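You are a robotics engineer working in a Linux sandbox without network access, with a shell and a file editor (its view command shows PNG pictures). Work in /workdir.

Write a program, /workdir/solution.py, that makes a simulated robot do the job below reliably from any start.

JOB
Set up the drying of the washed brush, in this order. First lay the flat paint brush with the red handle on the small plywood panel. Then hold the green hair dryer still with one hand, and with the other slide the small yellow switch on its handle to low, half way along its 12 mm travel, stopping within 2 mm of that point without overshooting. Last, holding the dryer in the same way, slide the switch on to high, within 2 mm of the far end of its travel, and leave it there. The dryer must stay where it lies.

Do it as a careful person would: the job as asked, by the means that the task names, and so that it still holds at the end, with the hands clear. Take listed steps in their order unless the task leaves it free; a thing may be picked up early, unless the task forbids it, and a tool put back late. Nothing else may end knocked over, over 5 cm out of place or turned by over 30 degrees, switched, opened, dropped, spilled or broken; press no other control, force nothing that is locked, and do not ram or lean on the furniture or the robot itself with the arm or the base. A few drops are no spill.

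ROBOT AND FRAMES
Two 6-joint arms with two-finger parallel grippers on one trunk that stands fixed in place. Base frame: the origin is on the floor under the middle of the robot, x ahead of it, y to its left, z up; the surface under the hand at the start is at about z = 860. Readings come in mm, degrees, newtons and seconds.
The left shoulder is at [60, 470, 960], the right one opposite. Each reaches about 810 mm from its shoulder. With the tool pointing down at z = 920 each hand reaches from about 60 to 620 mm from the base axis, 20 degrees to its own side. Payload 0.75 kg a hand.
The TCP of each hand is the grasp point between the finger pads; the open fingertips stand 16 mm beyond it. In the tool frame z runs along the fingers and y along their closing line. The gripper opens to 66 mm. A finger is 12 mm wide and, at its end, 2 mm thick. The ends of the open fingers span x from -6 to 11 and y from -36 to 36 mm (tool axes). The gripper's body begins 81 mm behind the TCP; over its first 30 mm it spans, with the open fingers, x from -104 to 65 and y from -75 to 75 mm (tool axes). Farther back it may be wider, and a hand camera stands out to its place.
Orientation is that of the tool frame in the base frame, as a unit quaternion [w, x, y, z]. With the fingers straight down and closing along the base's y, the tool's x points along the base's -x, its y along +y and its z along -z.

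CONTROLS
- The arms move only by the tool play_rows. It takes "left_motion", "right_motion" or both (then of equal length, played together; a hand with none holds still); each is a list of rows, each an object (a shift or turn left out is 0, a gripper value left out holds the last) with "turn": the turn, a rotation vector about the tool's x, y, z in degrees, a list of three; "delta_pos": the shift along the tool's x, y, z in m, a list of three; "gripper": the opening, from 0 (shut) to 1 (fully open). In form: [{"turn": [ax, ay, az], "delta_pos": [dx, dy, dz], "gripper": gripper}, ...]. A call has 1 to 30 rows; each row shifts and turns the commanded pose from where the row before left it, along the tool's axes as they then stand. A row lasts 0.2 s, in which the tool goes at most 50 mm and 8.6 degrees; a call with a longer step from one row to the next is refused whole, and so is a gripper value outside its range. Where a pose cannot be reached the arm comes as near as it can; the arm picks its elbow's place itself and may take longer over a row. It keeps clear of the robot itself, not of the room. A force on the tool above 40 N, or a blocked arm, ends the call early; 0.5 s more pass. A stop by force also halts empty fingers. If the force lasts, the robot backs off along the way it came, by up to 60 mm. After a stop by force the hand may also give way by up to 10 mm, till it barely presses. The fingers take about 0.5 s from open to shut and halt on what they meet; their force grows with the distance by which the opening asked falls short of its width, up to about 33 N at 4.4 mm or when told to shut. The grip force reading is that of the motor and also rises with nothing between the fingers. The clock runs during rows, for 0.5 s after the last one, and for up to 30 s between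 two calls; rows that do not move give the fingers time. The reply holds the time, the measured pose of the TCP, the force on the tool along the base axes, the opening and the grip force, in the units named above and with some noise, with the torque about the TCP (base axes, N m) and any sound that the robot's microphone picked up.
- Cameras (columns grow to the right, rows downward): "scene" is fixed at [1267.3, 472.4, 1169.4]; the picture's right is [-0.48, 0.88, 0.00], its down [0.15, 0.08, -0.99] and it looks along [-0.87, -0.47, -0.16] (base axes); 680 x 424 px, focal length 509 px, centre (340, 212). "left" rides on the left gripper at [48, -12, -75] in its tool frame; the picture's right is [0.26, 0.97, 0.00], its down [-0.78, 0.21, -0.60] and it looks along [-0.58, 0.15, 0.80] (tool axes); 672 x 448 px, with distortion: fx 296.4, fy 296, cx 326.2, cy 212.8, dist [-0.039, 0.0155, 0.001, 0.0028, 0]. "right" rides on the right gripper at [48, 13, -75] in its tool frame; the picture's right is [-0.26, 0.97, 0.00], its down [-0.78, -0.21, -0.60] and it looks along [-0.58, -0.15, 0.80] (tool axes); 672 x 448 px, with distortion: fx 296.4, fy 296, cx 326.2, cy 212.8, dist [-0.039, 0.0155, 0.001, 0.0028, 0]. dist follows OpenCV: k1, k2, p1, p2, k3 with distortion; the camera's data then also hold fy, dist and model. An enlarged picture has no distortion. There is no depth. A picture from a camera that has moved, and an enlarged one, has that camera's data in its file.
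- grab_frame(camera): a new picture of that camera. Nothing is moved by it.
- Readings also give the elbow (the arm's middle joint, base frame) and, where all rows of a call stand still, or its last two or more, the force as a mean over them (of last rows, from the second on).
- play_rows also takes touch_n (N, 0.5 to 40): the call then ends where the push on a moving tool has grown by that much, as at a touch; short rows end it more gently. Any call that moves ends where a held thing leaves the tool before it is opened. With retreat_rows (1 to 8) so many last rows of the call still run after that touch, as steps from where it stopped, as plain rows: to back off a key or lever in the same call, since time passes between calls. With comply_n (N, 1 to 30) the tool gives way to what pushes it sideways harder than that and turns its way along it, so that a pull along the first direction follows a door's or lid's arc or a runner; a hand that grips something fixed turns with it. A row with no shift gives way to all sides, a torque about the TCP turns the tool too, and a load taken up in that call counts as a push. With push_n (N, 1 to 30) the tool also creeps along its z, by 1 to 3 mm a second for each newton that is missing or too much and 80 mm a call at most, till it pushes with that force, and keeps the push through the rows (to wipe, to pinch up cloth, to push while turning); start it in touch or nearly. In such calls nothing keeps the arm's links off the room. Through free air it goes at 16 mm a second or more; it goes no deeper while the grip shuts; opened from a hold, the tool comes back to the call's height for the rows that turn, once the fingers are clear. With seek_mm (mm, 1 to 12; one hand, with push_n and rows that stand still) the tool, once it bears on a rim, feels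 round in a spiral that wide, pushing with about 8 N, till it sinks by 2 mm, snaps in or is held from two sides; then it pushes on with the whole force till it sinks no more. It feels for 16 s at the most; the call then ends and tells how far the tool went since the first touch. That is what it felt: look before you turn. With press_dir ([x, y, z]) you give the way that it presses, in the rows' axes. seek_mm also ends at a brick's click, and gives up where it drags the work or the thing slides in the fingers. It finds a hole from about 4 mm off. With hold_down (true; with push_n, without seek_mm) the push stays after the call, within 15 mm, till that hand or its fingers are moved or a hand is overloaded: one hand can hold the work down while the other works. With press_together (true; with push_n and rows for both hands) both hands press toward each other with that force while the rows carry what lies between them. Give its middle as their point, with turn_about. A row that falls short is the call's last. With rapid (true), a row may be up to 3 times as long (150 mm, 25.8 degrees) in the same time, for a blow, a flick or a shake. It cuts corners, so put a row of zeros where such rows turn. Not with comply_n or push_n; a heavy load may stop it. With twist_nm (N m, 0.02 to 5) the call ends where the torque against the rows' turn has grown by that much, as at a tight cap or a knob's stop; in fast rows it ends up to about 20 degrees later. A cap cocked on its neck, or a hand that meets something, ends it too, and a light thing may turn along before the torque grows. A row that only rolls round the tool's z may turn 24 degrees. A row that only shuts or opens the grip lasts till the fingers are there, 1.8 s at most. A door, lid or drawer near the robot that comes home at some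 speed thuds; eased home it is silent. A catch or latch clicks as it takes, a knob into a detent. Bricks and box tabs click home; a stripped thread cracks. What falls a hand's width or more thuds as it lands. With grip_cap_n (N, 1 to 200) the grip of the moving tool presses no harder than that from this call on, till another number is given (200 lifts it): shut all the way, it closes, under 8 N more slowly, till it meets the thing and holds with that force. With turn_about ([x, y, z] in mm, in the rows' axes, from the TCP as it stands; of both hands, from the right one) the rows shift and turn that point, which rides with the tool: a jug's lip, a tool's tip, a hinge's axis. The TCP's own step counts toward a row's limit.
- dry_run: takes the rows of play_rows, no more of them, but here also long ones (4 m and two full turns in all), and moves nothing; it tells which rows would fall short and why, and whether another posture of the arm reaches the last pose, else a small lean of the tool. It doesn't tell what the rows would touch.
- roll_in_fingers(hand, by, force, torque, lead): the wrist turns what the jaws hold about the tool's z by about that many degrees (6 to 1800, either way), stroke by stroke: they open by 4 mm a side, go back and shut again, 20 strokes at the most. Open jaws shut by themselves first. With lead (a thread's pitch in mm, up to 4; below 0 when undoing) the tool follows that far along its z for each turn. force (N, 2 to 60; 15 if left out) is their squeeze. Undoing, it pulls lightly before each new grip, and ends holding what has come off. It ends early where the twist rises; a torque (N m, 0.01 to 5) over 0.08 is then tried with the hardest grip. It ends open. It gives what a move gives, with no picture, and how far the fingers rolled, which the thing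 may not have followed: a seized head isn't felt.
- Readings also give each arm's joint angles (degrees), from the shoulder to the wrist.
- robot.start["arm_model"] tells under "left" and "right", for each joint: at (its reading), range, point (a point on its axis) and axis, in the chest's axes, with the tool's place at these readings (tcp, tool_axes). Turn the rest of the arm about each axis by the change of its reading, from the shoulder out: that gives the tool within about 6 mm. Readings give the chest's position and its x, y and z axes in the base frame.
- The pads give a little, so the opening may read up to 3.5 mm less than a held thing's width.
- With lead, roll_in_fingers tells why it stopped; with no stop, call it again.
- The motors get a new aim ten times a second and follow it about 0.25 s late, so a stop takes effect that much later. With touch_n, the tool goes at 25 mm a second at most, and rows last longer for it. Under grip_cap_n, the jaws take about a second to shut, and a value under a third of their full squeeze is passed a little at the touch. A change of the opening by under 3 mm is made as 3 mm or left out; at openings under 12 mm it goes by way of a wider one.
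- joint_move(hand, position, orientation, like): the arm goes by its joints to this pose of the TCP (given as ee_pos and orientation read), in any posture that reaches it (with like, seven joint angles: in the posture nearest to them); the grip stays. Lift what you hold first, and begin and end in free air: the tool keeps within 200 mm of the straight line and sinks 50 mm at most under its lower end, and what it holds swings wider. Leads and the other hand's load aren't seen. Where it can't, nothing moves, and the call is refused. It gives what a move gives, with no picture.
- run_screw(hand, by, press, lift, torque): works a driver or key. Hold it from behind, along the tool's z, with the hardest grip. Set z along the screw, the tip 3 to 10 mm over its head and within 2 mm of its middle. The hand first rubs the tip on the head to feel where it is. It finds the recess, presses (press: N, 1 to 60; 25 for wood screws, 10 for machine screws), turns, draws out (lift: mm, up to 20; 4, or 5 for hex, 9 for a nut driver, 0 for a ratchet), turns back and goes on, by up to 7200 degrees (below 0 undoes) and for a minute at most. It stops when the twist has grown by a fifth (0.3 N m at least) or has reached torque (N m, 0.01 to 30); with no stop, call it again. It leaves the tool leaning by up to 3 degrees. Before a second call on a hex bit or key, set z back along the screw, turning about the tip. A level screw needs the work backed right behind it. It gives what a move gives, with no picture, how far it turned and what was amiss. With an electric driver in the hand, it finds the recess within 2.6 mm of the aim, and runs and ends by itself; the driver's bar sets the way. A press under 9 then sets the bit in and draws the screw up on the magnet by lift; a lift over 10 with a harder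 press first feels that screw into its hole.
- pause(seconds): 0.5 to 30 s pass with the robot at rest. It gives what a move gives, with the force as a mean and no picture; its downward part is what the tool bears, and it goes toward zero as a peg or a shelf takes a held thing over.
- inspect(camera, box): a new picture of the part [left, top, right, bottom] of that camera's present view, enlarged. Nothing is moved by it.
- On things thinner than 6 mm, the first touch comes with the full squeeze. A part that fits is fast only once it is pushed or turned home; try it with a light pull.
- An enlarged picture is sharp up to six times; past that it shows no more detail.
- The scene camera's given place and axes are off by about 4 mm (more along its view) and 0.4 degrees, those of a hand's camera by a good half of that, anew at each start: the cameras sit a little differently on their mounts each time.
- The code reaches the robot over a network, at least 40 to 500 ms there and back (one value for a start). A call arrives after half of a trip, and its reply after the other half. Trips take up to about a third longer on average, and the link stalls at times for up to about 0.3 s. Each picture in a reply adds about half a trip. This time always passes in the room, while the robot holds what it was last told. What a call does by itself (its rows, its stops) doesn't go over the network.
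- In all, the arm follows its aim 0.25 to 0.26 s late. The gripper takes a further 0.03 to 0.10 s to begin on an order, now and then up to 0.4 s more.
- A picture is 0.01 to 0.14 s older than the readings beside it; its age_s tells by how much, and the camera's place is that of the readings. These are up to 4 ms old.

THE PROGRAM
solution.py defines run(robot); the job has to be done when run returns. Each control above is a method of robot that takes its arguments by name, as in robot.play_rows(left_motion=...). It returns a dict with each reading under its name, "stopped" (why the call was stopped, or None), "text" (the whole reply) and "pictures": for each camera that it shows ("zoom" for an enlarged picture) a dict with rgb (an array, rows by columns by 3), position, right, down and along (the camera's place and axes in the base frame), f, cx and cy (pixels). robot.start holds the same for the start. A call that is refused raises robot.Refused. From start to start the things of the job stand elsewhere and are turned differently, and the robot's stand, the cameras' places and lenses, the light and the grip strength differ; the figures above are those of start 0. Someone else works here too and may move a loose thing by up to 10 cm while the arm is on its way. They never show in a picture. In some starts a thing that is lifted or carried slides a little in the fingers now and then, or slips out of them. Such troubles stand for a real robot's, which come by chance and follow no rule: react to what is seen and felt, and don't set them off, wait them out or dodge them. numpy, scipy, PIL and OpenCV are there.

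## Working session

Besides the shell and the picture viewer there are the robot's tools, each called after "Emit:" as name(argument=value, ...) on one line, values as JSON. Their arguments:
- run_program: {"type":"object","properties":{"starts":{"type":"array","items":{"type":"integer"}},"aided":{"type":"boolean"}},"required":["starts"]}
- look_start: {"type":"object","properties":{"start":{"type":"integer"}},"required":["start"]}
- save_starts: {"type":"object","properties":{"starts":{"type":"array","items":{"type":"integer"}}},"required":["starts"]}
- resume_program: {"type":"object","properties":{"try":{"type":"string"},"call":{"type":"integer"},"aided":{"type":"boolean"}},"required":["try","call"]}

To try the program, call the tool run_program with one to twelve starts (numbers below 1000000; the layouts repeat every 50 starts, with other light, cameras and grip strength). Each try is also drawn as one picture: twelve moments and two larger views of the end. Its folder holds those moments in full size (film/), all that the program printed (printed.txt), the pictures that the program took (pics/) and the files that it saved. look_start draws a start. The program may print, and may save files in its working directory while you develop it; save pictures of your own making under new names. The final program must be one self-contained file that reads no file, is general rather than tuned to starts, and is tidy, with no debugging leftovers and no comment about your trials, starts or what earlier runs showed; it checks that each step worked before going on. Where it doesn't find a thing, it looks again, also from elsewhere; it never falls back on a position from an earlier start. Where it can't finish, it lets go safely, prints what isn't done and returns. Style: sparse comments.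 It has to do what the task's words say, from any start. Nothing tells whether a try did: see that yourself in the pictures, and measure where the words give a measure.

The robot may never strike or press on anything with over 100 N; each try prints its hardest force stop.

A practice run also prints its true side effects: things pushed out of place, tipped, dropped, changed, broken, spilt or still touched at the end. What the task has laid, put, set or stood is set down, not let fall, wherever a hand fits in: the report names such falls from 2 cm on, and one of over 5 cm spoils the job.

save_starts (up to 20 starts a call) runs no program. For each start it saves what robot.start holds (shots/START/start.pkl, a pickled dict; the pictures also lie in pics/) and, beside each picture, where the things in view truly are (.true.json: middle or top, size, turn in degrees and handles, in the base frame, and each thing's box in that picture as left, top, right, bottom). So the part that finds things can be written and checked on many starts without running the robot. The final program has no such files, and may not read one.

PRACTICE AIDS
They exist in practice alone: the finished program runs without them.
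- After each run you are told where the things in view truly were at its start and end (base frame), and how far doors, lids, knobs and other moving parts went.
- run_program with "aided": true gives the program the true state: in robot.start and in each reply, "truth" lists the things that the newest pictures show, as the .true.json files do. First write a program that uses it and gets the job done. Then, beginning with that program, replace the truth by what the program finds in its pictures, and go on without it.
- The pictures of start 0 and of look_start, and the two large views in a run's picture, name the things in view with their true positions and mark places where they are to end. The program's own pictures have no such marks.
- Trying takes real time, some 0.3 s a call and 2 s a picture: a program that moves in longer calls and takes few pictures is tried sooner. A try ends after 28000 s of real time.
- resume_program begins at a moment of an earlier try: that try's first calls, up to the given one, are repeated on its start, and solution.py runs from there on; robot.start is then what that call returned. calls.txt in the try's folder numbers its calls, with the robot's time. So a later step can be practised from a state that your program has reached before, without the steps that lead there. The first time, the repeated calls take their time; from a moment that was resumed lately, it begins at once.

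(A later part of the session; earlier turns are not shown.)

Emit:
run_program(starts=[17,19,11,13,2,3,7,9,14,6], aided=true)

```text
start 17: the program ran to its end; ended at 240 s after 154 calls; force stops 0; side effects: none; picture: runs/022_start17/film.png
truly, at the start (base frame, mm): paint brush middle [368.0, -408.0, 868.0], turned 118.0 degrees; plywood painting panel middle [402.0, 248.0, 869.0], turned 92.0 degrees; hair dryer middle [439.0, -33.0, 888.0], turned -33.0 degrees; hair dryer switch middle [462.0, -67.0, 914.0], slid to -0.0 (shut 0.0, open 12.0); hair dryer impeller middle [520.0, -8.0, 906.0], turned to -1.3 degrees (shut 0.0, open 360.0)
truly, at the end (base frame, mm): paint brush middle [406.0, 249.0, 886.0], turned 91.0 degrees; plywood painting panel middle [403.0, 248.0, 869.0], turned 92.0 degrees; hair dryer middle [440.0, -33.0, 888.0], turned -33.0 degrees; hair dryer switch middle [470.0, -57.0, 915.0], slid to 12.0 (shut 0.0, open 12.0); black spray can middle [635.0, 500.0, 943.0], turned -80.0 degrees; webbing spray can middle [597.0, 672.0, 929.0], turned -53.0 degrees
truly, parts that move: hair dryer switch slides from 0 (shut) to 12 (open) mm: -0 at the start, -0 to 12 on the way, 12 at the end; hair dryer impeller turns from 0 (shut) to 360 (open) degrees: -1.3 at the start, -1.3 to 255684 on the way, 255684 at the end
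right handle | left ferrule | laid c73 | hold left 54/57 | s=5.6/5.6 | s=11.9/12.0 | c154 Done: the brush lies on the panel and the switch is at 12.0 mm.

start 19: the program ran to its end; ended at 262 s after 156 calls; force stops 0; side effects: none; picture: runs/022_start19/film.png
truly, at the start (base frame, mm): paint brush middle [516.0, -489.0, 868.0], turned 34.0 degrees; plywood painting panel middle [410.0, 216.0, 869.0], turned -57.0 degrees; hair dryer middle [399.0, -118.0, 891.0], turned -173.0 degrees; hair dryer switch middle [355.0, -108.0, 910.0], slid to -0.0 (shut 0.0, open 12.0)
truly, at the end (base frame, mm): paint brush middle [418.0, 218.0, 886.0], turned 124.0 degrees; plywood painting panel middle [412.0, 218.0, 869.0], turned -57.0 degrees; hair dryer middle [395.0, -120.0, 891.0], turned -173.0 degrees; hair dryer switch middle [353.0, -122.0, 912.0], slid to 12.0 (shut 0.0, open 12.0)
truly, parts that move: hair dryer switch slides from 0 (shut) to 12 (open) mm: -0 at the start, -0 to 12 on the way, 12 at the end
right handle | left ferrule | laid c72 | c87 Switch: the dryer is not where the right hand saw it. | hold right 54/56 | s=6.4/6.3 | s=12.2/12.0 | c156 Done: the brush lies on the panel and the switch is at 12.1 mm.

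start 11: the program ran to its end; ended at 243 s after 175 calls; force stops 0; side effects: none; picture: runs/022_start11/film.png
truly, at the start (base frame, mm): paint brush middle [423.0, -364.0, 868.0], turned -139.0 degrees; plywood painting panel middle [439.0, 342.0, 869.0], turned 104.0 degrees; hair dryer middle [479.0, 1.0, 891.0], turned 31.0 degrees; hair dryer switch middle [522.0, 10.0, 911.0], slid to -0.0 (shut 0.0, open 12.0); hair dryer impeller middle [492.0, 87.0, 900.0], turned to -1.6 degrees (shut 0.0, open 360.0)
truly, at the end (base frame, mm): paint brush middle [446.0, 340.0, 886.0], turned 104.0 degrees; plywood painting panel middle [439.0, 342.0, 869.0], turned 105.0 degrees; hair dryer middle [480.0, 3.0, 891.0], turned 32.0 degrees; hair dryer switch middle [517.0, 22.0, 912.0], slid to 12.0 (shut 0.0, open 12.0)
truly, parts that move: hair dryer switch slides from 0 (shut) to 12 (open) mm: -0 at the start, -0 to 12 on the way, 12 at the end; hair dryer impeller turns from 0 (shut) to 360 (open) degrees: -1.6 at the start, -1.6 to 233148 on the way, 233148 at the end
right handle | left ferrule | laid c75 | hold left 54/57 | s=0.6/0.0 | s=5.9/5.5 | s=12.3/12.0 | c175 Done: the brush lies on the panel and the switch is at 12.0 mm.

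start 13: the program ran to its end; ended at 242 s after 173 calls; force stops 0; side effects: none; picture: runs/022_start13/film.png
truly, at the start (base frame, mm): paint brush middle [465.0, -385.0, 868.0], turned -102.0 degrees; plywood painting panel middle [404.0, 270.0, 869.0], turned -60.0 degrees; hair dryer middle [448.0, -93.0, 891.0], turned -141.0 degrees; hair dryer switch middle [406.0, -108.0, 910.0], slid to -0.0 (shut 0.0, open 12.0)
truly, at the end (base frame, mm): paint brush middle [411.0, 277.0, 886.0], turned -57.0 degrees; plywood painting panel middle [405.0, 271.0, 869.0], turned -60.0 degrees; hair dryer middle [447.0, -95.0, 891.0], turned -141.0 degrees; hair dryer switch middle [413.0, -119.0, 912.0], slid to 12.0 (shut 0.0, open 12.0); hair dryer impeller middle [446.0, -181.0, 900.0], turned to 289741.1 degrees (shut 0.0, open 360.0)
truly, parts that move: hair dryer switch slides from 0 (shut) to 12 (open) mm: -0 at the start, -0 to 12 on the way, 12 at the end; hair dryer impeller turns from 0 (shut) to 360 (open) degrees: -0.3 at the start, -0.3 to 289741 on the way, 289741 at the end
right ferrule | c41    [stopped] 41 stopped in row 5 (right hand): the held thing left the tool; the commanded pose is now the | c41 Brush: the right arm was stopped: stopped in row 5 (right hand): the held thing left the tool; the commanded pose is now the measured one. | right ferrule | left handle | laid c105 | hold left 38/40 | s=6.6/6.7 | s=11.9/12.0 | c173 Done: the brush lies on the panel and the switch is at 11.9 mm.

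start 2: the program ran to its end; ended at 276 s after 149 calls; force stops 0; side effects: none; picture: runs/022_start2/film.png
truly, at the start (base frame, mm): paint brush middle [502.0, -392.0, 868.0], turned -6.0 degrees; plywood painting panel middle [477.0, 322.0, 869.0], turned -26.0 degrees; hair dryer middle [437.0, -105.0, 888.0], turned -60.0 degrees; hair dryer switch middle [443.0, -147.0, 913.0], slid to -0.0 (shut 0.0, open 12.0); hair dryer impeller middle [521.0, -120.0, 905.0], turned to -0.3 degrees (shut 0.0, open 360.0)
truly, at the end (base frame, mm): paint brush middle [474.0, 322.0, 886.0], turned 142.0 degrees; plywood painting panel middle [477.0, 322.0, 869.0], turned -26.0 degrees; hair dryer middle [439.0, -107.0, 888.0], turned -60.0 degrees; hair dryer switch middle [454.0, -143.0, 915.0], slid to 12.0 (shut 0.0, open 12.0); black spray can middle [685.0, 500.0, 943.0], turned -80.0 degrees; hair dryer impeller middle [522.0, -122.0, 906.0], turned to 361597.1 degrees (shut 0.0, open 360.0)
truly, parts that move: hair dryer switch slides from 0 (shut) to 12 (open) mm: -0 at the start, -0 to 12 on the way, 12 at the end; hair dryer impeller turns from 0 (shut) to 360 (open) degrees: -0.3 at the start, -0.4 to 361597 on the way, 361597 at the end
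right handle | left ferrule | laid c76 | hold left 54/56 | s=5.8/5.7 | s=12.2/12.0 | c149 Done: the brush lies on the panel and the switch is at 12.1 mm.

start 3: the program ran to its end; ended at 220 s after 156 calls; force stops 0; side effects: none; picture: runs/022_start3/film.png
truly, at the start (base frame, mm): paint brush middle [499.0, -448.0, 868.0], turned -24.0 degrees; plywood painting panel middle [427.0, 259.0, 869.0], turned 122.0 degrees; hair dryer middle [427.0, -207.0, 890.0], turned -34.0 degrees; hair dryer switch middle [451.0, -241.0, 915.0], slid to -0.0 (shut 0.0, open 12.0); hair dryer impeller middle [509.0, -182.0, 906.0], turned to -1.2 degrees (shut 0.0, open 360.0)
truly, at the end (base frame, mm): paint brush middle [446.0, 256.0, 886.0], turned -59.0 degrees; plywood painting panel middle [433.0, 263.0, 869.0], turned 121.0 degrees; hair dryer middle [431.0, -205.0, 889.0], turned -34.0 degrees; hair dryer switch middle [461.0, -229.0, 917.0], slid to 12.0 (shut 0.0, open 12.0); black spray can middle [635.0, 450.0, 943.0], turned -80.0 degrees; webbing spray can middle [597.0, 622.0, 929.0], turned -53.0 degrees; hair dryer impeller middle [512.0, -180.0, 906.0], turned to 300323.9 degrees (shut 0.0, open 360.0)
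truly, parts that move: hair dryer switch slides from 0 (shut) to 12 (open) mm: -0 at the start, -0 to 12 on the way, 12 at the end; hair dryer impeller turns from 0 (shut) to 360 (open) degrees: -1.2 at the start, -1.5 to 300324 on the way, 300324 at the end
right ferrule | tip 72 | left handle | laid c87 | hold left 54/56 | s=5.8/5.8 | s=11.9/12.0 | c156 Done: the brush lies on the panel and the switch is at 12.0 mm.

start 7: the program ran to its end; ended at 275 s after 149 calls; force stops 0; side effects: none; picture: runs/022_start7/film.png
truly, at the start (base frame, mm): paint brush middle [454.0, -329.0, 868.0], turned 47.0 degrees; plywood painting panel middle [409.0, 250.0, 869.0], turned -118.0 degrees; hair dryer middle [444.0, -83.0, 888.0], turned -19.0 degrees; hair dryer impeller middle [516.0, -38.0, 906.0], turned to -0.5 degrees (shut 0.0, open 360.0)
truly, at the end (base frame, mm): paint brush middle [411.0, 274.0, 886.0], turned 66.0 degrees; plywood painting panel middle [409.0, 250.0, 869.0], turned -118.0 degrees; hair dryer middle [447.0, -85.0, 888.0], turned -18.0 degrees; hair dryer switch middle [482.0, -101.0, 915.0], slid to 12.0 (shut 0.0, open 12.0); spray can cap middle [635.0, 550.0, 1034.0], turned -80.0 degrees; black spray can middle [635.0, 550.0, 943.0], turned -80.0 degrees
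truly, parts that move: hair dryer impeller turns from 0 (shut) to 360 (open) degrees: -0.5 at the start, -0.5 to 278149 on the way, 278149 at the end; hair dryer switch slides from 0 (shut) to 12 (open) mm: -0 at the start, -0 to 12 on the way, 12 at the end; spray nozzle slides from 0 (shut) to 3 (open) mm: -0 at the start, -0 to -0 on the way, -0 at the end
right handle | tip 64 | left ferrule | laid c77 | hold left 54/56 | s=5.4/5.4 | s=12.0/12.0 | c149 Done: the brush lies on the panel and the switch is at 12.0 mm.

start 9: the program ran to its end; ended at 329 s after 221 calls; force stops 0; side effects: none; picture: runs/022_start9/film.png
truly, at the start (base frame, mm): paint brush middle [482.0, -402.0, 868.0], turned 95.0 degrees; plywood painting panel middle [478.0, 160.0, 869.0], turned -30.0 degrees; hair dryer middle [517.0, -128.0, 888.0], turned -109.0 degrees; hair dryer switch middle [490.0, -159.0, 913.0], slid to -0.0 (shut 0.0, open 12.0)
truly, at the end (base frame, mm): paint brush middle [479.0, 158.0, 886.0], turned 125.0 degrees; plywood painting panel middle [478.0, 161.0, 869.0], turned -30.0 degrees; hair dryer middle [521.0, -128.0, 888.0], turned -109.0 degrees; hair dryer switch middle [505.0, -163.0, 915.0], slid to 12.0 (shut 0.0, open 12.0); black spray can middle [685.0, 450.0, 943.0], turned -80.0 degrees; webbing spray can middle [647.0, 622.0, 929.0], turned -53.0 degrees; hair dryer impeller middle [565.0, -200.0, 905.0], turned to 329700.7 degrees (shut 0.0, open 360.0)
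truly, parts that move: hair dryer switch slides from 0 (shut) to 12 (open) mm: -0 at the start, -0 to 12 on the way, 12 at the end; hair dryer impeller turns from 0 (shut) to 360 (open) degrees: -0.8 at the start, -0.8 to 329701 on the way, 329701 at the end; spray nozzle slides from 0 (shut) to 3 (open) mm: -0 at the start, -0 to -0 on the way, -0 at the end
right handle | tip 72 | left ferrule | laid c80 | hold left 38/40 | s=1.8/1.3 | c143 Switch: the right hand does not get to its place. | hold left 38/40 | s=5.1/5.2 | s=12.0/12.0 | c221 Done: the brush lies on the panel and the switch is at 11.9 mm.

start 14: the program ran to its end; ended at 245 s after 148 calls; force stops 0; side effects: none; picture: runs/022_start14/film.png
truly, at the start (base frame, mm): paint brush middle [511.0, -387.0, 868.0], turned -109.0 degrees; plywood painting panel middle [452.0, 176.0, 869.0], turned 174.0 degrees; hair dryer middle [408.0, -69.0, 891.0], turned -115.0 degrees; hair dryer switch middle [377.0, -101.0, 910.0], slid to -0.0 (shut 0.0, open 12.0)
truly, at the end (base frame, mm): paint brush middle [457.0, 191.0, 886.0], turned -6.0 degrees; plywood painting panel middle [451.0, 185.0, 869.0], turned 172.0 degrees; hair dryer middle [408.0, -70.0, 891.0], turned -115.0 degrees; hair dryer switch middle [387.0, -107.0, 912.0], slid to 12.0 (shut 0.0, open 12.0)
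truly, parts that move: hair dryer switch slides from 0 (shut) to 12 (open) mm: -0 at the start, -0 to 12 on the way, 12 at the end
right ferrule | tip 72 | left handle | laid c78 | hold left 54/56 | s=6.1/6.0 | s=12.1/12.0 | c148 Done: the brush lies on the panel and the switch is at 12.0 mm.

start 6: the program ran to its end; ended at 219 s after 141 calls; force stops 0; side effects: none; picture: runs/022_start6/film.png
truly, at the start (base frame, mm): paint brush middle [487.0, -420.0, 868.0], turned -50.0 degrees; plywood painting panel middle [473.0, 315.0, 869.0], turned -146.0 degrees; hair dryer middle [554.0, -86.0, 891.0], turned 90.0 degrees; hair dryer switch middle [570.0, -44.0, 911.0], slid to -0.0 (shut 0.0, open 12.0)
truly, at the end (base frame, mm): paint brush middle [471.0, 316.0, 886.0], turned -145.0 degrees; plywood painting panel middle [473.0, 315.0, 869.0], turned -146.0 degrees; hair dryer middle [555.0, -84.0, 891.0], turned 90.0 degrees; hair dryer switch middle [559.0, -42.0, 912.0], slid to 12.0 (shut 0.0, open 12.0)
truly, parts that move: hair dryer switch slides from 0 (shut) to 12 (open) mm: -0 at the start, -0 to 12 on the way, 12 at the end; hair dryer impeller turns from 0 (shut) to 360 (open) degrees: -1.6 at the start, -1.6 to 231132 on the way, 231132 at the end
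right handle | left ferrule | laid c78 | hold right 54/56 | s=5.4/5.0 | s=12.2/12.0 | c141 Done: the brush lies on the panel and the switch is at 12.0 mm.
```

```bash
cd /workdir; sed -n 15,60p runs/022_start13/dbg.txt | cut -c1-220; sed -n 35,46p runs/022_start13/calls.txt | cut -c1-250; echo; grep -n -B12 -A6 "Switch:" runs/022_start19/dbg.txt | cut -c1-220
```

```text
  f005 c15 find dryer [ 401.5 -105.1  904.9] -140.6 up [0.2 6.1] err [-4.7  2.4 -0.2  1.1  1.2  0.4] {'yellow': (27, 1.0), 'plate': (55, 0.92), 'green': (190, 1.0)}
 learn c15-15 0.0s True right dryer L [ 0.  -0.2 -0.3 -2.3 -1.6  0.2] R [ 0.1 -0.2 -0.  -1.5  0.5 -0.9] up [0.3 7.9] err [ 1.1 -7.4  1.9 -0.3  0.1  1. ] lens [ 48.8  12.6 -75.8] True
  f006 c16 find brush [ 470.1 -386.3  865.6] -102.9 up [-0.1 -1. ] err [ 5.1 -1.3 -2.4  0.3  1.  -0.9] {'red': (94, 0.9), 'bristle': (56, 0.93)}
 go c16-17 0.0s right [ 15.1   6.5  61.8  -0.9  96.7 153.3] miss [-6.3 -1.   8. ] w 66.0
  f007 c18 find brush [ 463.8 -387.4  869.1] -101.2 up [0.3 0.4] err [-1.2 -2.4  1.1 -0.3 -0.3  0.8] {'red': (123, 0.99), 'bristle': (57, 0.93)}
  cord gap 74.0 {'handle': np.float64(92.0), 'ferrule': np.float64(204.0)}
 go c18-19 0.0s right [ -9.    6.9 102.7  26.2  71.   83.4] miss [ 0.  -1.6  5.5] w 66.0
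 settle c19-21 0.0s right miss [ 1.4  0.3  2.3 -0.5 -0.7 -0.1] lag [ -1.    1.9 -10.4]
  f008 c22 fit brush [ 464.3 -385.1  870.9] -101.1 up [0.1 0.1] err [-0.7 -0.1  2.9 -0.2 -0.1  0.9] {'red': (86, 1.0), 'bristle': (25, 0.41)}
 settle c22-25 0.0s right miss [-0.2  0.2 -1.   0.1  0.4  0. ] lag [ 1.4 -0.4  5.1]
  f009 c26 fit brush [ 464.5 -384.9  869.3] -101.3 up [ 0.3 -0.1] err [-0.5  0.1  1.3 -0.3  0.1  0.7] {'red': (64, 1.0), 'bristle': (30, 0.49)}
 jaws c26-27 0.0s right (np.float64(66.0),) w 66.0 F 0.1
 settle c27-28 0.0s right miss [ 0.4 -0.2 -1.1  0.1  0.1 -0.4] lag [0.7 0.7 4.4]
 lower c28-38 0.0s right True tip [ 458.1 -421.1  864.7] F [4.3, -2.8, 12.8]
 jaws c39-40 0.0s right (0,) w 50.2 F 28.4
 take c39-40 0.0s (None, 'right ferrule in hand [37.1  0.  -4.4]', 'true', array([ -7.8, -36.3,  -3. ]))
   [stopped] 41 stopped in row 5 (right hand): the held thing left the tool; the commanded pose is now the
Brush: the right arm was stopped: stopped in row 5 (right hand): the held thing left the tool; the commanded pose is now the measured one.
 jaws c41-42 0.0s right (66.0,) w 66.0 F 0.0
 go c43-44 0.0s right [ -0.  -16.6  99.8   0.   96.7  85.4] miss [0.6 0.1 7. ] w 66.0
  f010 c45 find brush [ 461.9 -387.4  865.8] -102.6 up [-0.1 -0.6] err [ 4.9 -1.4 -2.2  0.2  0.6 -0.6] {'red': (96, 0.92), 'bristle': (55, 0.93)}
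 go c45-46 0.0s right [ 21.8   0.6  70.5  -2.6  94.1 129.7] miss [3.8 2.1 0. ] w 66.0
  f011 c47 find brush [ 456.2 -387.6  868.2] -100.9 up [ 0.2 -1.1] err [-0.8 -1.6  0.2 -0.   1.1  1.1] {'red': (130, 1.0), 'bristle': (57, 0.95)}
  cord gap 190.0 {'handle': np.float64(180.85), 'ferrule': np.float64(178.0)}
 go c47-48 0.0s right [ -9.3   7.1 102.6  26.1  72.5  83.4] miss [-0.2  0.5 -5.9] w 66.0
 settle c48-49 0.0s right miss [-0.9 -0.2  0.1  0.   0.2 -0.2] lag [ 1.  -0.2  4.6]
  f012 c50 fit brush [ 456.2 -385.9  870.6] -101.0 up [ 0.1 -1.3] err [-0.8  0.1  2.6  0.1  1.3  1. ] {'red': (92, 1.0), 'bristle': (25, 0.41)}
 settle c50-53 0.0s right miss [ 0.1 -0.1  0.1 -0.   0.2  0.3] lag [ 1.6 -1.3  6.6]
  f013 c54 fit brush [ 456.3 -385.7  869.2] -101.1 up [-0.2 -1.4] err [-0.7  0.3  1.2  0.4  1.3  0.9] {'red': (63, 1.0), 'bristle': (27, 0.45)}
 jaws c54-55 0.0s right (np.float64(66.0),) w 66.0 F 0.0
 settle c55-56 0.0s right miss [-0.6  0.6 -1.   0.7  0.6 -0. ] lag [ 2.1 -1.4  5.5]
 lower c56-67 0.0s right True tip [ 450.6 -421.5  865.5] F [-3.4, -1.7, 13.4]
 jaws c68-69 0.0s right (0,) w 50.2 F 28.8
 take c68-69 0.0s (None, 'right ferrule in hand [36.3  0.9 -3.5]', 'true', array([ -6.9, -35.5,  -2.4]))
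 lift c47-70 0.7s (False, np.float64(66.0))
 go c70-71 0.1s right [ 48.8  40.7  55.6  23.1  72.1 114. ] miss [-0.6  2.9  2.5] w 49.9
 settle c71-71 0.0s right miss [-0.6  2.9  2.5  0.9  0.4 -0.1] lag [ 0.6 -2.8 -2.6]
 go c71-72 0.0s left [ -44.8   -0.3   99.9  -10.5   60.8 -151.2] miss [ 1.2 -1.9 -4. ] w 66.0
  f014 c73 fit brush [374.4  56.7 913.6] -70.6 up [1.  0.4] err [ 2.4 -2.3 -2.4 -0.8 -0.7  0.4] {'red': (140, 0.97)}
 settle c73-75 0.0s left miss [-0.3  0.4 -1.1  0.2 -0.1 -0.3] lag [-0.2 -0.1  6.2]
  f015 c76 fit brush [373.8  56.2 912.8] -70.6 up [1.3 0.5] err [ 1.8 -2.8 -3.2 -1.1 -0.9  0.4] {'red': (148, 0.99)}
 settle c76-78 0.0s left miss [-0.5 -0.4 -2.3 -0.1  0.3 -0.4] lag [ 1.1 -1.   5.6]
  f016 c79 fit brush [373.5  55.  912.4] -70.9 up [2.2 0.3] err [ 1.5 -4.  -2.6 -2.  -1.   0.1] {'red': (138, 1.0)}
 settle c79-82 0.0s left miss [-0.5  0.2  0.   0.   0.1 -0.1] lag [-0.6 -4.3  5.4]
 jaws c82-83 0.0s left (0,) w 30.0 F 29.2
 take c82-83 0.0s (None, 'left handle in hand [-74.9  -0.2  -9.2]', 'true', array([-23. ,  66.3, -13.7]))
35 47.1 s play_rows
36 47.9 s play_rows
37 48.7 s play_rows
38 49.5 s play_rows
39 50.3 s play_rows
40 51.9 s play_rows
41 54.2 s play_rows
42 56.0 s play_rows
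43 57.6 s play_rows
44 59.6 s play_rows
45 59.6 s grab_frame
46 62.4 s play_rows

57-  f017 c76 find dryer [ 360.9 -108.8  906.5] -174.1 up [-2.1  8.2] err [ 5.  -0.7  1.4 -0.3 -2.2 -1.1] {'yellow': (27, 1.0), 'plate': (58, 0.95), 'green': (181, 0.99)}
58- learn c76-76 0.0s True right dryer L [ 0.1 -0.6  0.1 -0.5  0.2  0.3] R [-0.9 -0.5  0.1  0.8  2.  -0.2] up [-1.5  8. ] err [ 2.5 -0.8  1.8 -0.1 -1.6 -1.1] lens [ 48.2  11.2 -71. ] True
59- go c76-77 0.0s right [  0.  -16.5  99.8   0.   96.7 151.9] miss [-3.7  0.8  5.7] w 66.1
60- go c77-78 0.0s left [ -62.    14.    79.6    2.3   41.4 -153.2] miss [ 0.7 -5.1 -2.5] w 66.1
61-  f018 c79 find dryer [ 357.7 -108.8  908.3] -173.9 up [-1.6  7.2] err [ 1.8 -0.7  3.2  0.6 -1.6 -0.9] {'yellow': (28, 1.0), 'plate': (57, 0.93), 'green': (201, 1.0)}
62- learn c79-79 0.0s True left dryer L [ 0.1 -0.5  0.2 -0.6 -0.  -0. ] R [-1.  -0.6  0.2  1.   2.1 -0.5] up [-1.4  7.9] err [ 1.3 -1.5  2.1 -0.  -1.4 -0.8] lens [ 48.4 -15.  -74.4] True
63- plan c72-79 6.5s holder right w 54 cost 0.8 at [-109.7   79.   -11. ] z [ 0. -0. -1.] push 2.8 x [-0.7  0.2  0.6] z [-0.6  0.2 -0.8]
64- go c79-80 0.0s left [   0.   -16.5   99.8    0.    96.7 -153.3] miss [-2.2  0.4  1.8] w 66.1
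65- go c80-81 0.0s right [39.4 35.8 48.8 -7.4 98.6 32.4] miss [1.4 0.7 1.5] w 66.1
66-  f019 c82 fit dryer [ 357.4 -109.5  903.2] -173.8 up [-1.8  7.5] err [ 1.5 -1.3 -1.9  0.4 -1.8 -0.8] {'green': (69, 0.76)}
67- settle c82-86 0.0s right miss [-0.2  0.7  2.4  0.2 -0.3  0.2] lag [ -1.5   2.2 -20.5]
68-  f020 c87 fit dryer [ 356.6 -108.6  902.4] -173.6 up [-1.6  7.4] err [ 0.7 -0.5 -2.7  0.4 -1.6 -0.6] {'green': (23, 0.25)}
69:Switch: the dryer is not where the right hand saw it.
70- jaws c87-88 0.0s left (66.0,) w 66.1 F 0.0
71- go c89-90 0.0s right [  0.  -16.5  99.8   0.   96.7  31.8] miss [-2.4 -2.1  4.8] w 66.1
72- jaws c90-91 0.0s right (66.0,) w 66.1 F 0.1
73-  f021 c92 find dryer [ 356.6 -113.7  917.8] -171.7 up [1.4 7.2] err [ 0.7 -5.6 12.7  0.3  1.5  1.3] {'yellow': (12, 0.92), 'plate': (11, 0.55), 'green': (122, 0.79)}
74- go c92-93 0.0s right [ 47.7  15.8  61.2   0.  103.    2.1] miss [1.3 2.2 0.3] w 66.1
75-  f022 c94 find dryer [ 360.6 -110.   904.4] -174.0 up [-2.9  8. ] err [ 4.7 -1.8 -0.8  0.  -2.9 -1.1] {'yellow': (28, 1.0), 'plate': (59, 0.97), 'green': (158, 0.98)}
```

```bash
cd /workdir; grep -n -B45 -A3 "Switch:" runs/022_start9/dbg.txt | cut -c1-220; grep -n "plan\|take_hold" runs/022_start9/dbg.txt
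```

```text
56-  f017 c84 find dryer [ 491.8 -162.7  907.4] -107.2 up [8.6 7.4] err [ 2.3 -3.5 -1.   0.5  0.1  3. ] {'yellow': (26, 1.0), 'plate': (57, 0.97), 'green': (157, 0.98)}
57- learn c84-84 0.0s True right dryer L [ 1.6 -0.3 -0.1 -3.5  1.3 -2.1] R [-0.4 -0.2  0.1  0.7 -0.8  1.1] up [8.3 7.8] err [ 3.9 -2.3 -1.3  0.7 -0.3  3. ] lens [ 48.1  10.1 -75. ] True
58- go c84-85 0.0s right [ -0.  -16.6  99.8   0.   96.8 152.1] miss [-3.6 -0.4  4.4] w 66.0
59- go c85-86 0.0s left [ -54.2   31.    53.3    1.5   50.7 -152.1] miss [ 1.2 -5.4 -3.6] w 66.0
60-  f018 c87 find dryer [ 492.7 -160.5  907.1] -107.9 up [8.7 8.7] err [ 3.3 -1.2 -1.4 -0.  -1.   2.5] {'yellow': (28, 1.0), 'plate': (58, 0.95), 'green': (151, 0.99)}
61- learn c87-87 0.0s True left dryer L [ 1.6 -0.2 -0.2 -3.5  1.6 -2.5] R [-0.1 -0.2  0.1  0.5 -0.6  1.4] up [8.7 7.9] err [ 2.1 -1.6 -1.5  0.3 -0.3  2.9] lens [ 45.4 -11.8 -71.9] True
62- plan c80-87 4.0s holder left w 38 cost 1.4 at [  0.  -72.2  -9.3] z [-0.   0.8 -0.6] push 1.4 x [-0.9 -0.1  0.4] z [-0.4 -0.1 -0.9]
63- go c87-88 0.0s left [-75.3  43.6  65.   63.9  48.8 -97.9] miss [ 0.3  1.1 -9.4] w 66.0
64-  f019 c89 fit dryer [ 489.2 -164.9  917.9] -108.6 up [9.3 9.1] err [-0.3 -5.6  9.5 -0.7 -1.3  1.9] {'green': (131, 0.79)}
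65- settle c89-91 0.0s left miss [ 1.5 -1.1 -1.3 -0.3 -0.1  0.1] lag [-2.3  1.7  6.2]
66-  f020 c92 fit dryer [ 488.2 -164.7  916.9] -108.6 up [9.2 9. ] err [-1.2 -5.4  8.4 -0.7 -1.2  1.9] {'green': (93, 0.65)}
67- settle c92-95 0.0s left miss [-0.4  0.8 -0.1  0.2 -0.1  0.5] lag [-2.9 -0.3  4.8]
68- jaws c95-96 0.0s left (0, 16) w 39.8 F 16.6
69- take_hold c87-96 0.6s None
70- jaws c96-97 0.0s right (44.0,) w 44.0 F 0.1
71- go c97-98 0.0s right [ 31.2  21.3  70.1   7.1  74.6 127.5] miss [ 3.3  1.8 -0.1] w 44.0
72-  f021 c99 fit dryer [ 490.5 -160.5  909. ] -106.5 up [8.2 7.5] err [ 0.6 -0.8  0.5  0.8 -0.1  2.7] {'yellow': (41, 1.0), 'plate': (79, 0.99), 'green': (76, 0.95)}
73- watch c99-100 0.3s w 44.0/44.0 tip [39.1 -8.1 88.6] s -0.11 true -0.0 off -8.0 dryer [517.0, -128.0, 888.0] -108.0 12
74- settle c100-103 0.0s right miss [ 0.8 -0.6  1.3 -0.2  0.  -0.1] lag [-0.   0.9  5.4]
75- watch c103-104 0.2s w 44.0/44.0 tip [ 16.9 -10.4  37.7] s -0.00 true -0.0 off -10.4 dryer [517.0, -128.0, 888.0] -108.0 12
76- settle c104-106 0.0s right miss [ 0.4  0.5 -0.4  0.4 -0.2 -0.1] lag [-0.1  0.7  5.6]
77- watch c106-107 0.3s w 44.0/44.0 tip [  7.2 -10.3  16.6] s -0.01 true -0.0 off -10.3 dryer [517.0, -128.0, 888.0] -108.0 12
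78- settle c107-109 0.0s right miss [-0.8 -0.7 -0.4 -0.4  0.3 -0. ] lag [1.4 1.2 6.5]
79- watch c109-110 0.3s w 44.0/44.0 tip [  0.  -10.    3.3] s 0.06 true -0.0 off -10.1 dryer [517.0, -129.0, 888.0] -108.0 12
80- jaws c110-111 0.0s right (np.float64(36.863215436972666),) w 36.8 F 0.0
81- watch c111-112 0.2s w 36.9/36.8 tip [-0.7 -7.2  1.8] s 0.20 true -0.0 off -7.4 dryer [517.0, -128.0, 888.0] -108.0 12
82- jaws c112-113 0.0s right (np.float64(33.763215436972665),) w 33.8 F 0.0
83- watch c113-114 0.3s w 33.8/33.8 tip [-1.2 -6.5  1.7] s -0.01 true 0.0 off -6.5 dryer [517.0, -128.0, 888.0] -108.0 12
84- jaws c114-115 0.0s right (np.float64(30.663215436972663),) w 30.8 F 0.0
85- watch c115-116 0.2s w 30.7/30.8 tip [-2.  -6.1  1.8] s 0.23 true 0.3 off -6.4 dryer [517.0, -128.0, 888.0] -108.0 12
86- jaws c116-117 0.0s right (np.float64(27.563215436972662),) w 27.8 F 0.1
87- watch c117-118 0.2s w 27.6/27.8 tip [-2.5 -5.4  1.8] s 0.82 true 0.6 off -6.2 dryer [518.0, -128.0, 888.0] -108.0 12
88- jaws c118-119 0.0s right (np.float64(24.46321543697266),) w 24.8 F 0.5
89- watch c119-120 0.2s w 24.5/24.8 tip [-2.7 -4.6  1.6] s 1.63 true 1.2 off -6.2 dryer [518.0, -128.0, 888.0] -108.0 12
90- jaws c120-121 0.0s right (np.float64(21.36321543697266),) w 21.8 F 0.6
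91- watch c121-122 0.2s w 21.4/21.8 tip [-3.  -3.9  1.7] s 2.17 true 1.8 off -6.1 dryer [518.0, -128.0, 888.0] -108.0 12
92- jaws c122-123 0.0s right (np.float64(18.263215436972658),) w 18.0 F 0.4
93- watch c123-124 0.3s w 18.3/18.0 tip [-3.2 -2.7  1.5] s 3.98 true 3.5 off -6.6 dryer [518.0, -128.0, 888.0] -108.0 12
94- jaws c124-125 0.0s right (np.float64(25.263215436972658),) w 25.0 F 0.1
95- watch c126-127 0.3s w 25.3/24.8 tip [-2.9 -4.7  1.7] s 1.77 true 1.3 off -6.5 dryer [518.0, -128.0, 888.0] -109.0 12
96- push_to c110-127 1.9s None
97-   [sound] 128 ['heard: click']
98- jaws c127-128 0.0s right (np.float64(40.72577112783787),) w 40.6 F 0.1
99- settle c128-132 0.0s right miss [-0.1  0.   1.6  0.3 -0.6 -0.1] lag [ -3.1   1.4 -13.6]
100- watch c132-133 0.3s w 40.7/40.8 tip [ 6.2 -6.9 14.8] s 0.03 true 0.0 off -6.9 dryer [518.0, -129.0, 888.0] -109.0 11
101:Switch: the right hand does not get to its place.
102- go c144-145 0.0s right [ -0.  -16.6  99.8   0.   96.8 125.6] miss [-4.  -1.2  4.7] w 40.8
103- jaws c145-146 0.0s right (66.0,) w 66.0 F 0.1
104- jaws c146-147 0.0s left (66.0,) w 66.0 F 0.1
62: plan c80-87 4.0s holder left w 38 cost 1.4 at [  0.  -72.2  -9.3] z [-0.   0.8 -0.6] push 1.4 x [-0.9 -0.1  0.4] z [-0.4 -0.1 -0.9]
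69: take_hold c87-96 0.6s None
115: plan c151-157 3.8s holder left w 38 cost 1.4 at [  0.  -72.2  -9.3] z [-0.   0.8 -0.6] push 1.6 x [ 0.9  0.3 -0.4] z [-0.4 -0.1 -0.9]
122: take_hold c157-167 0.6s None
```

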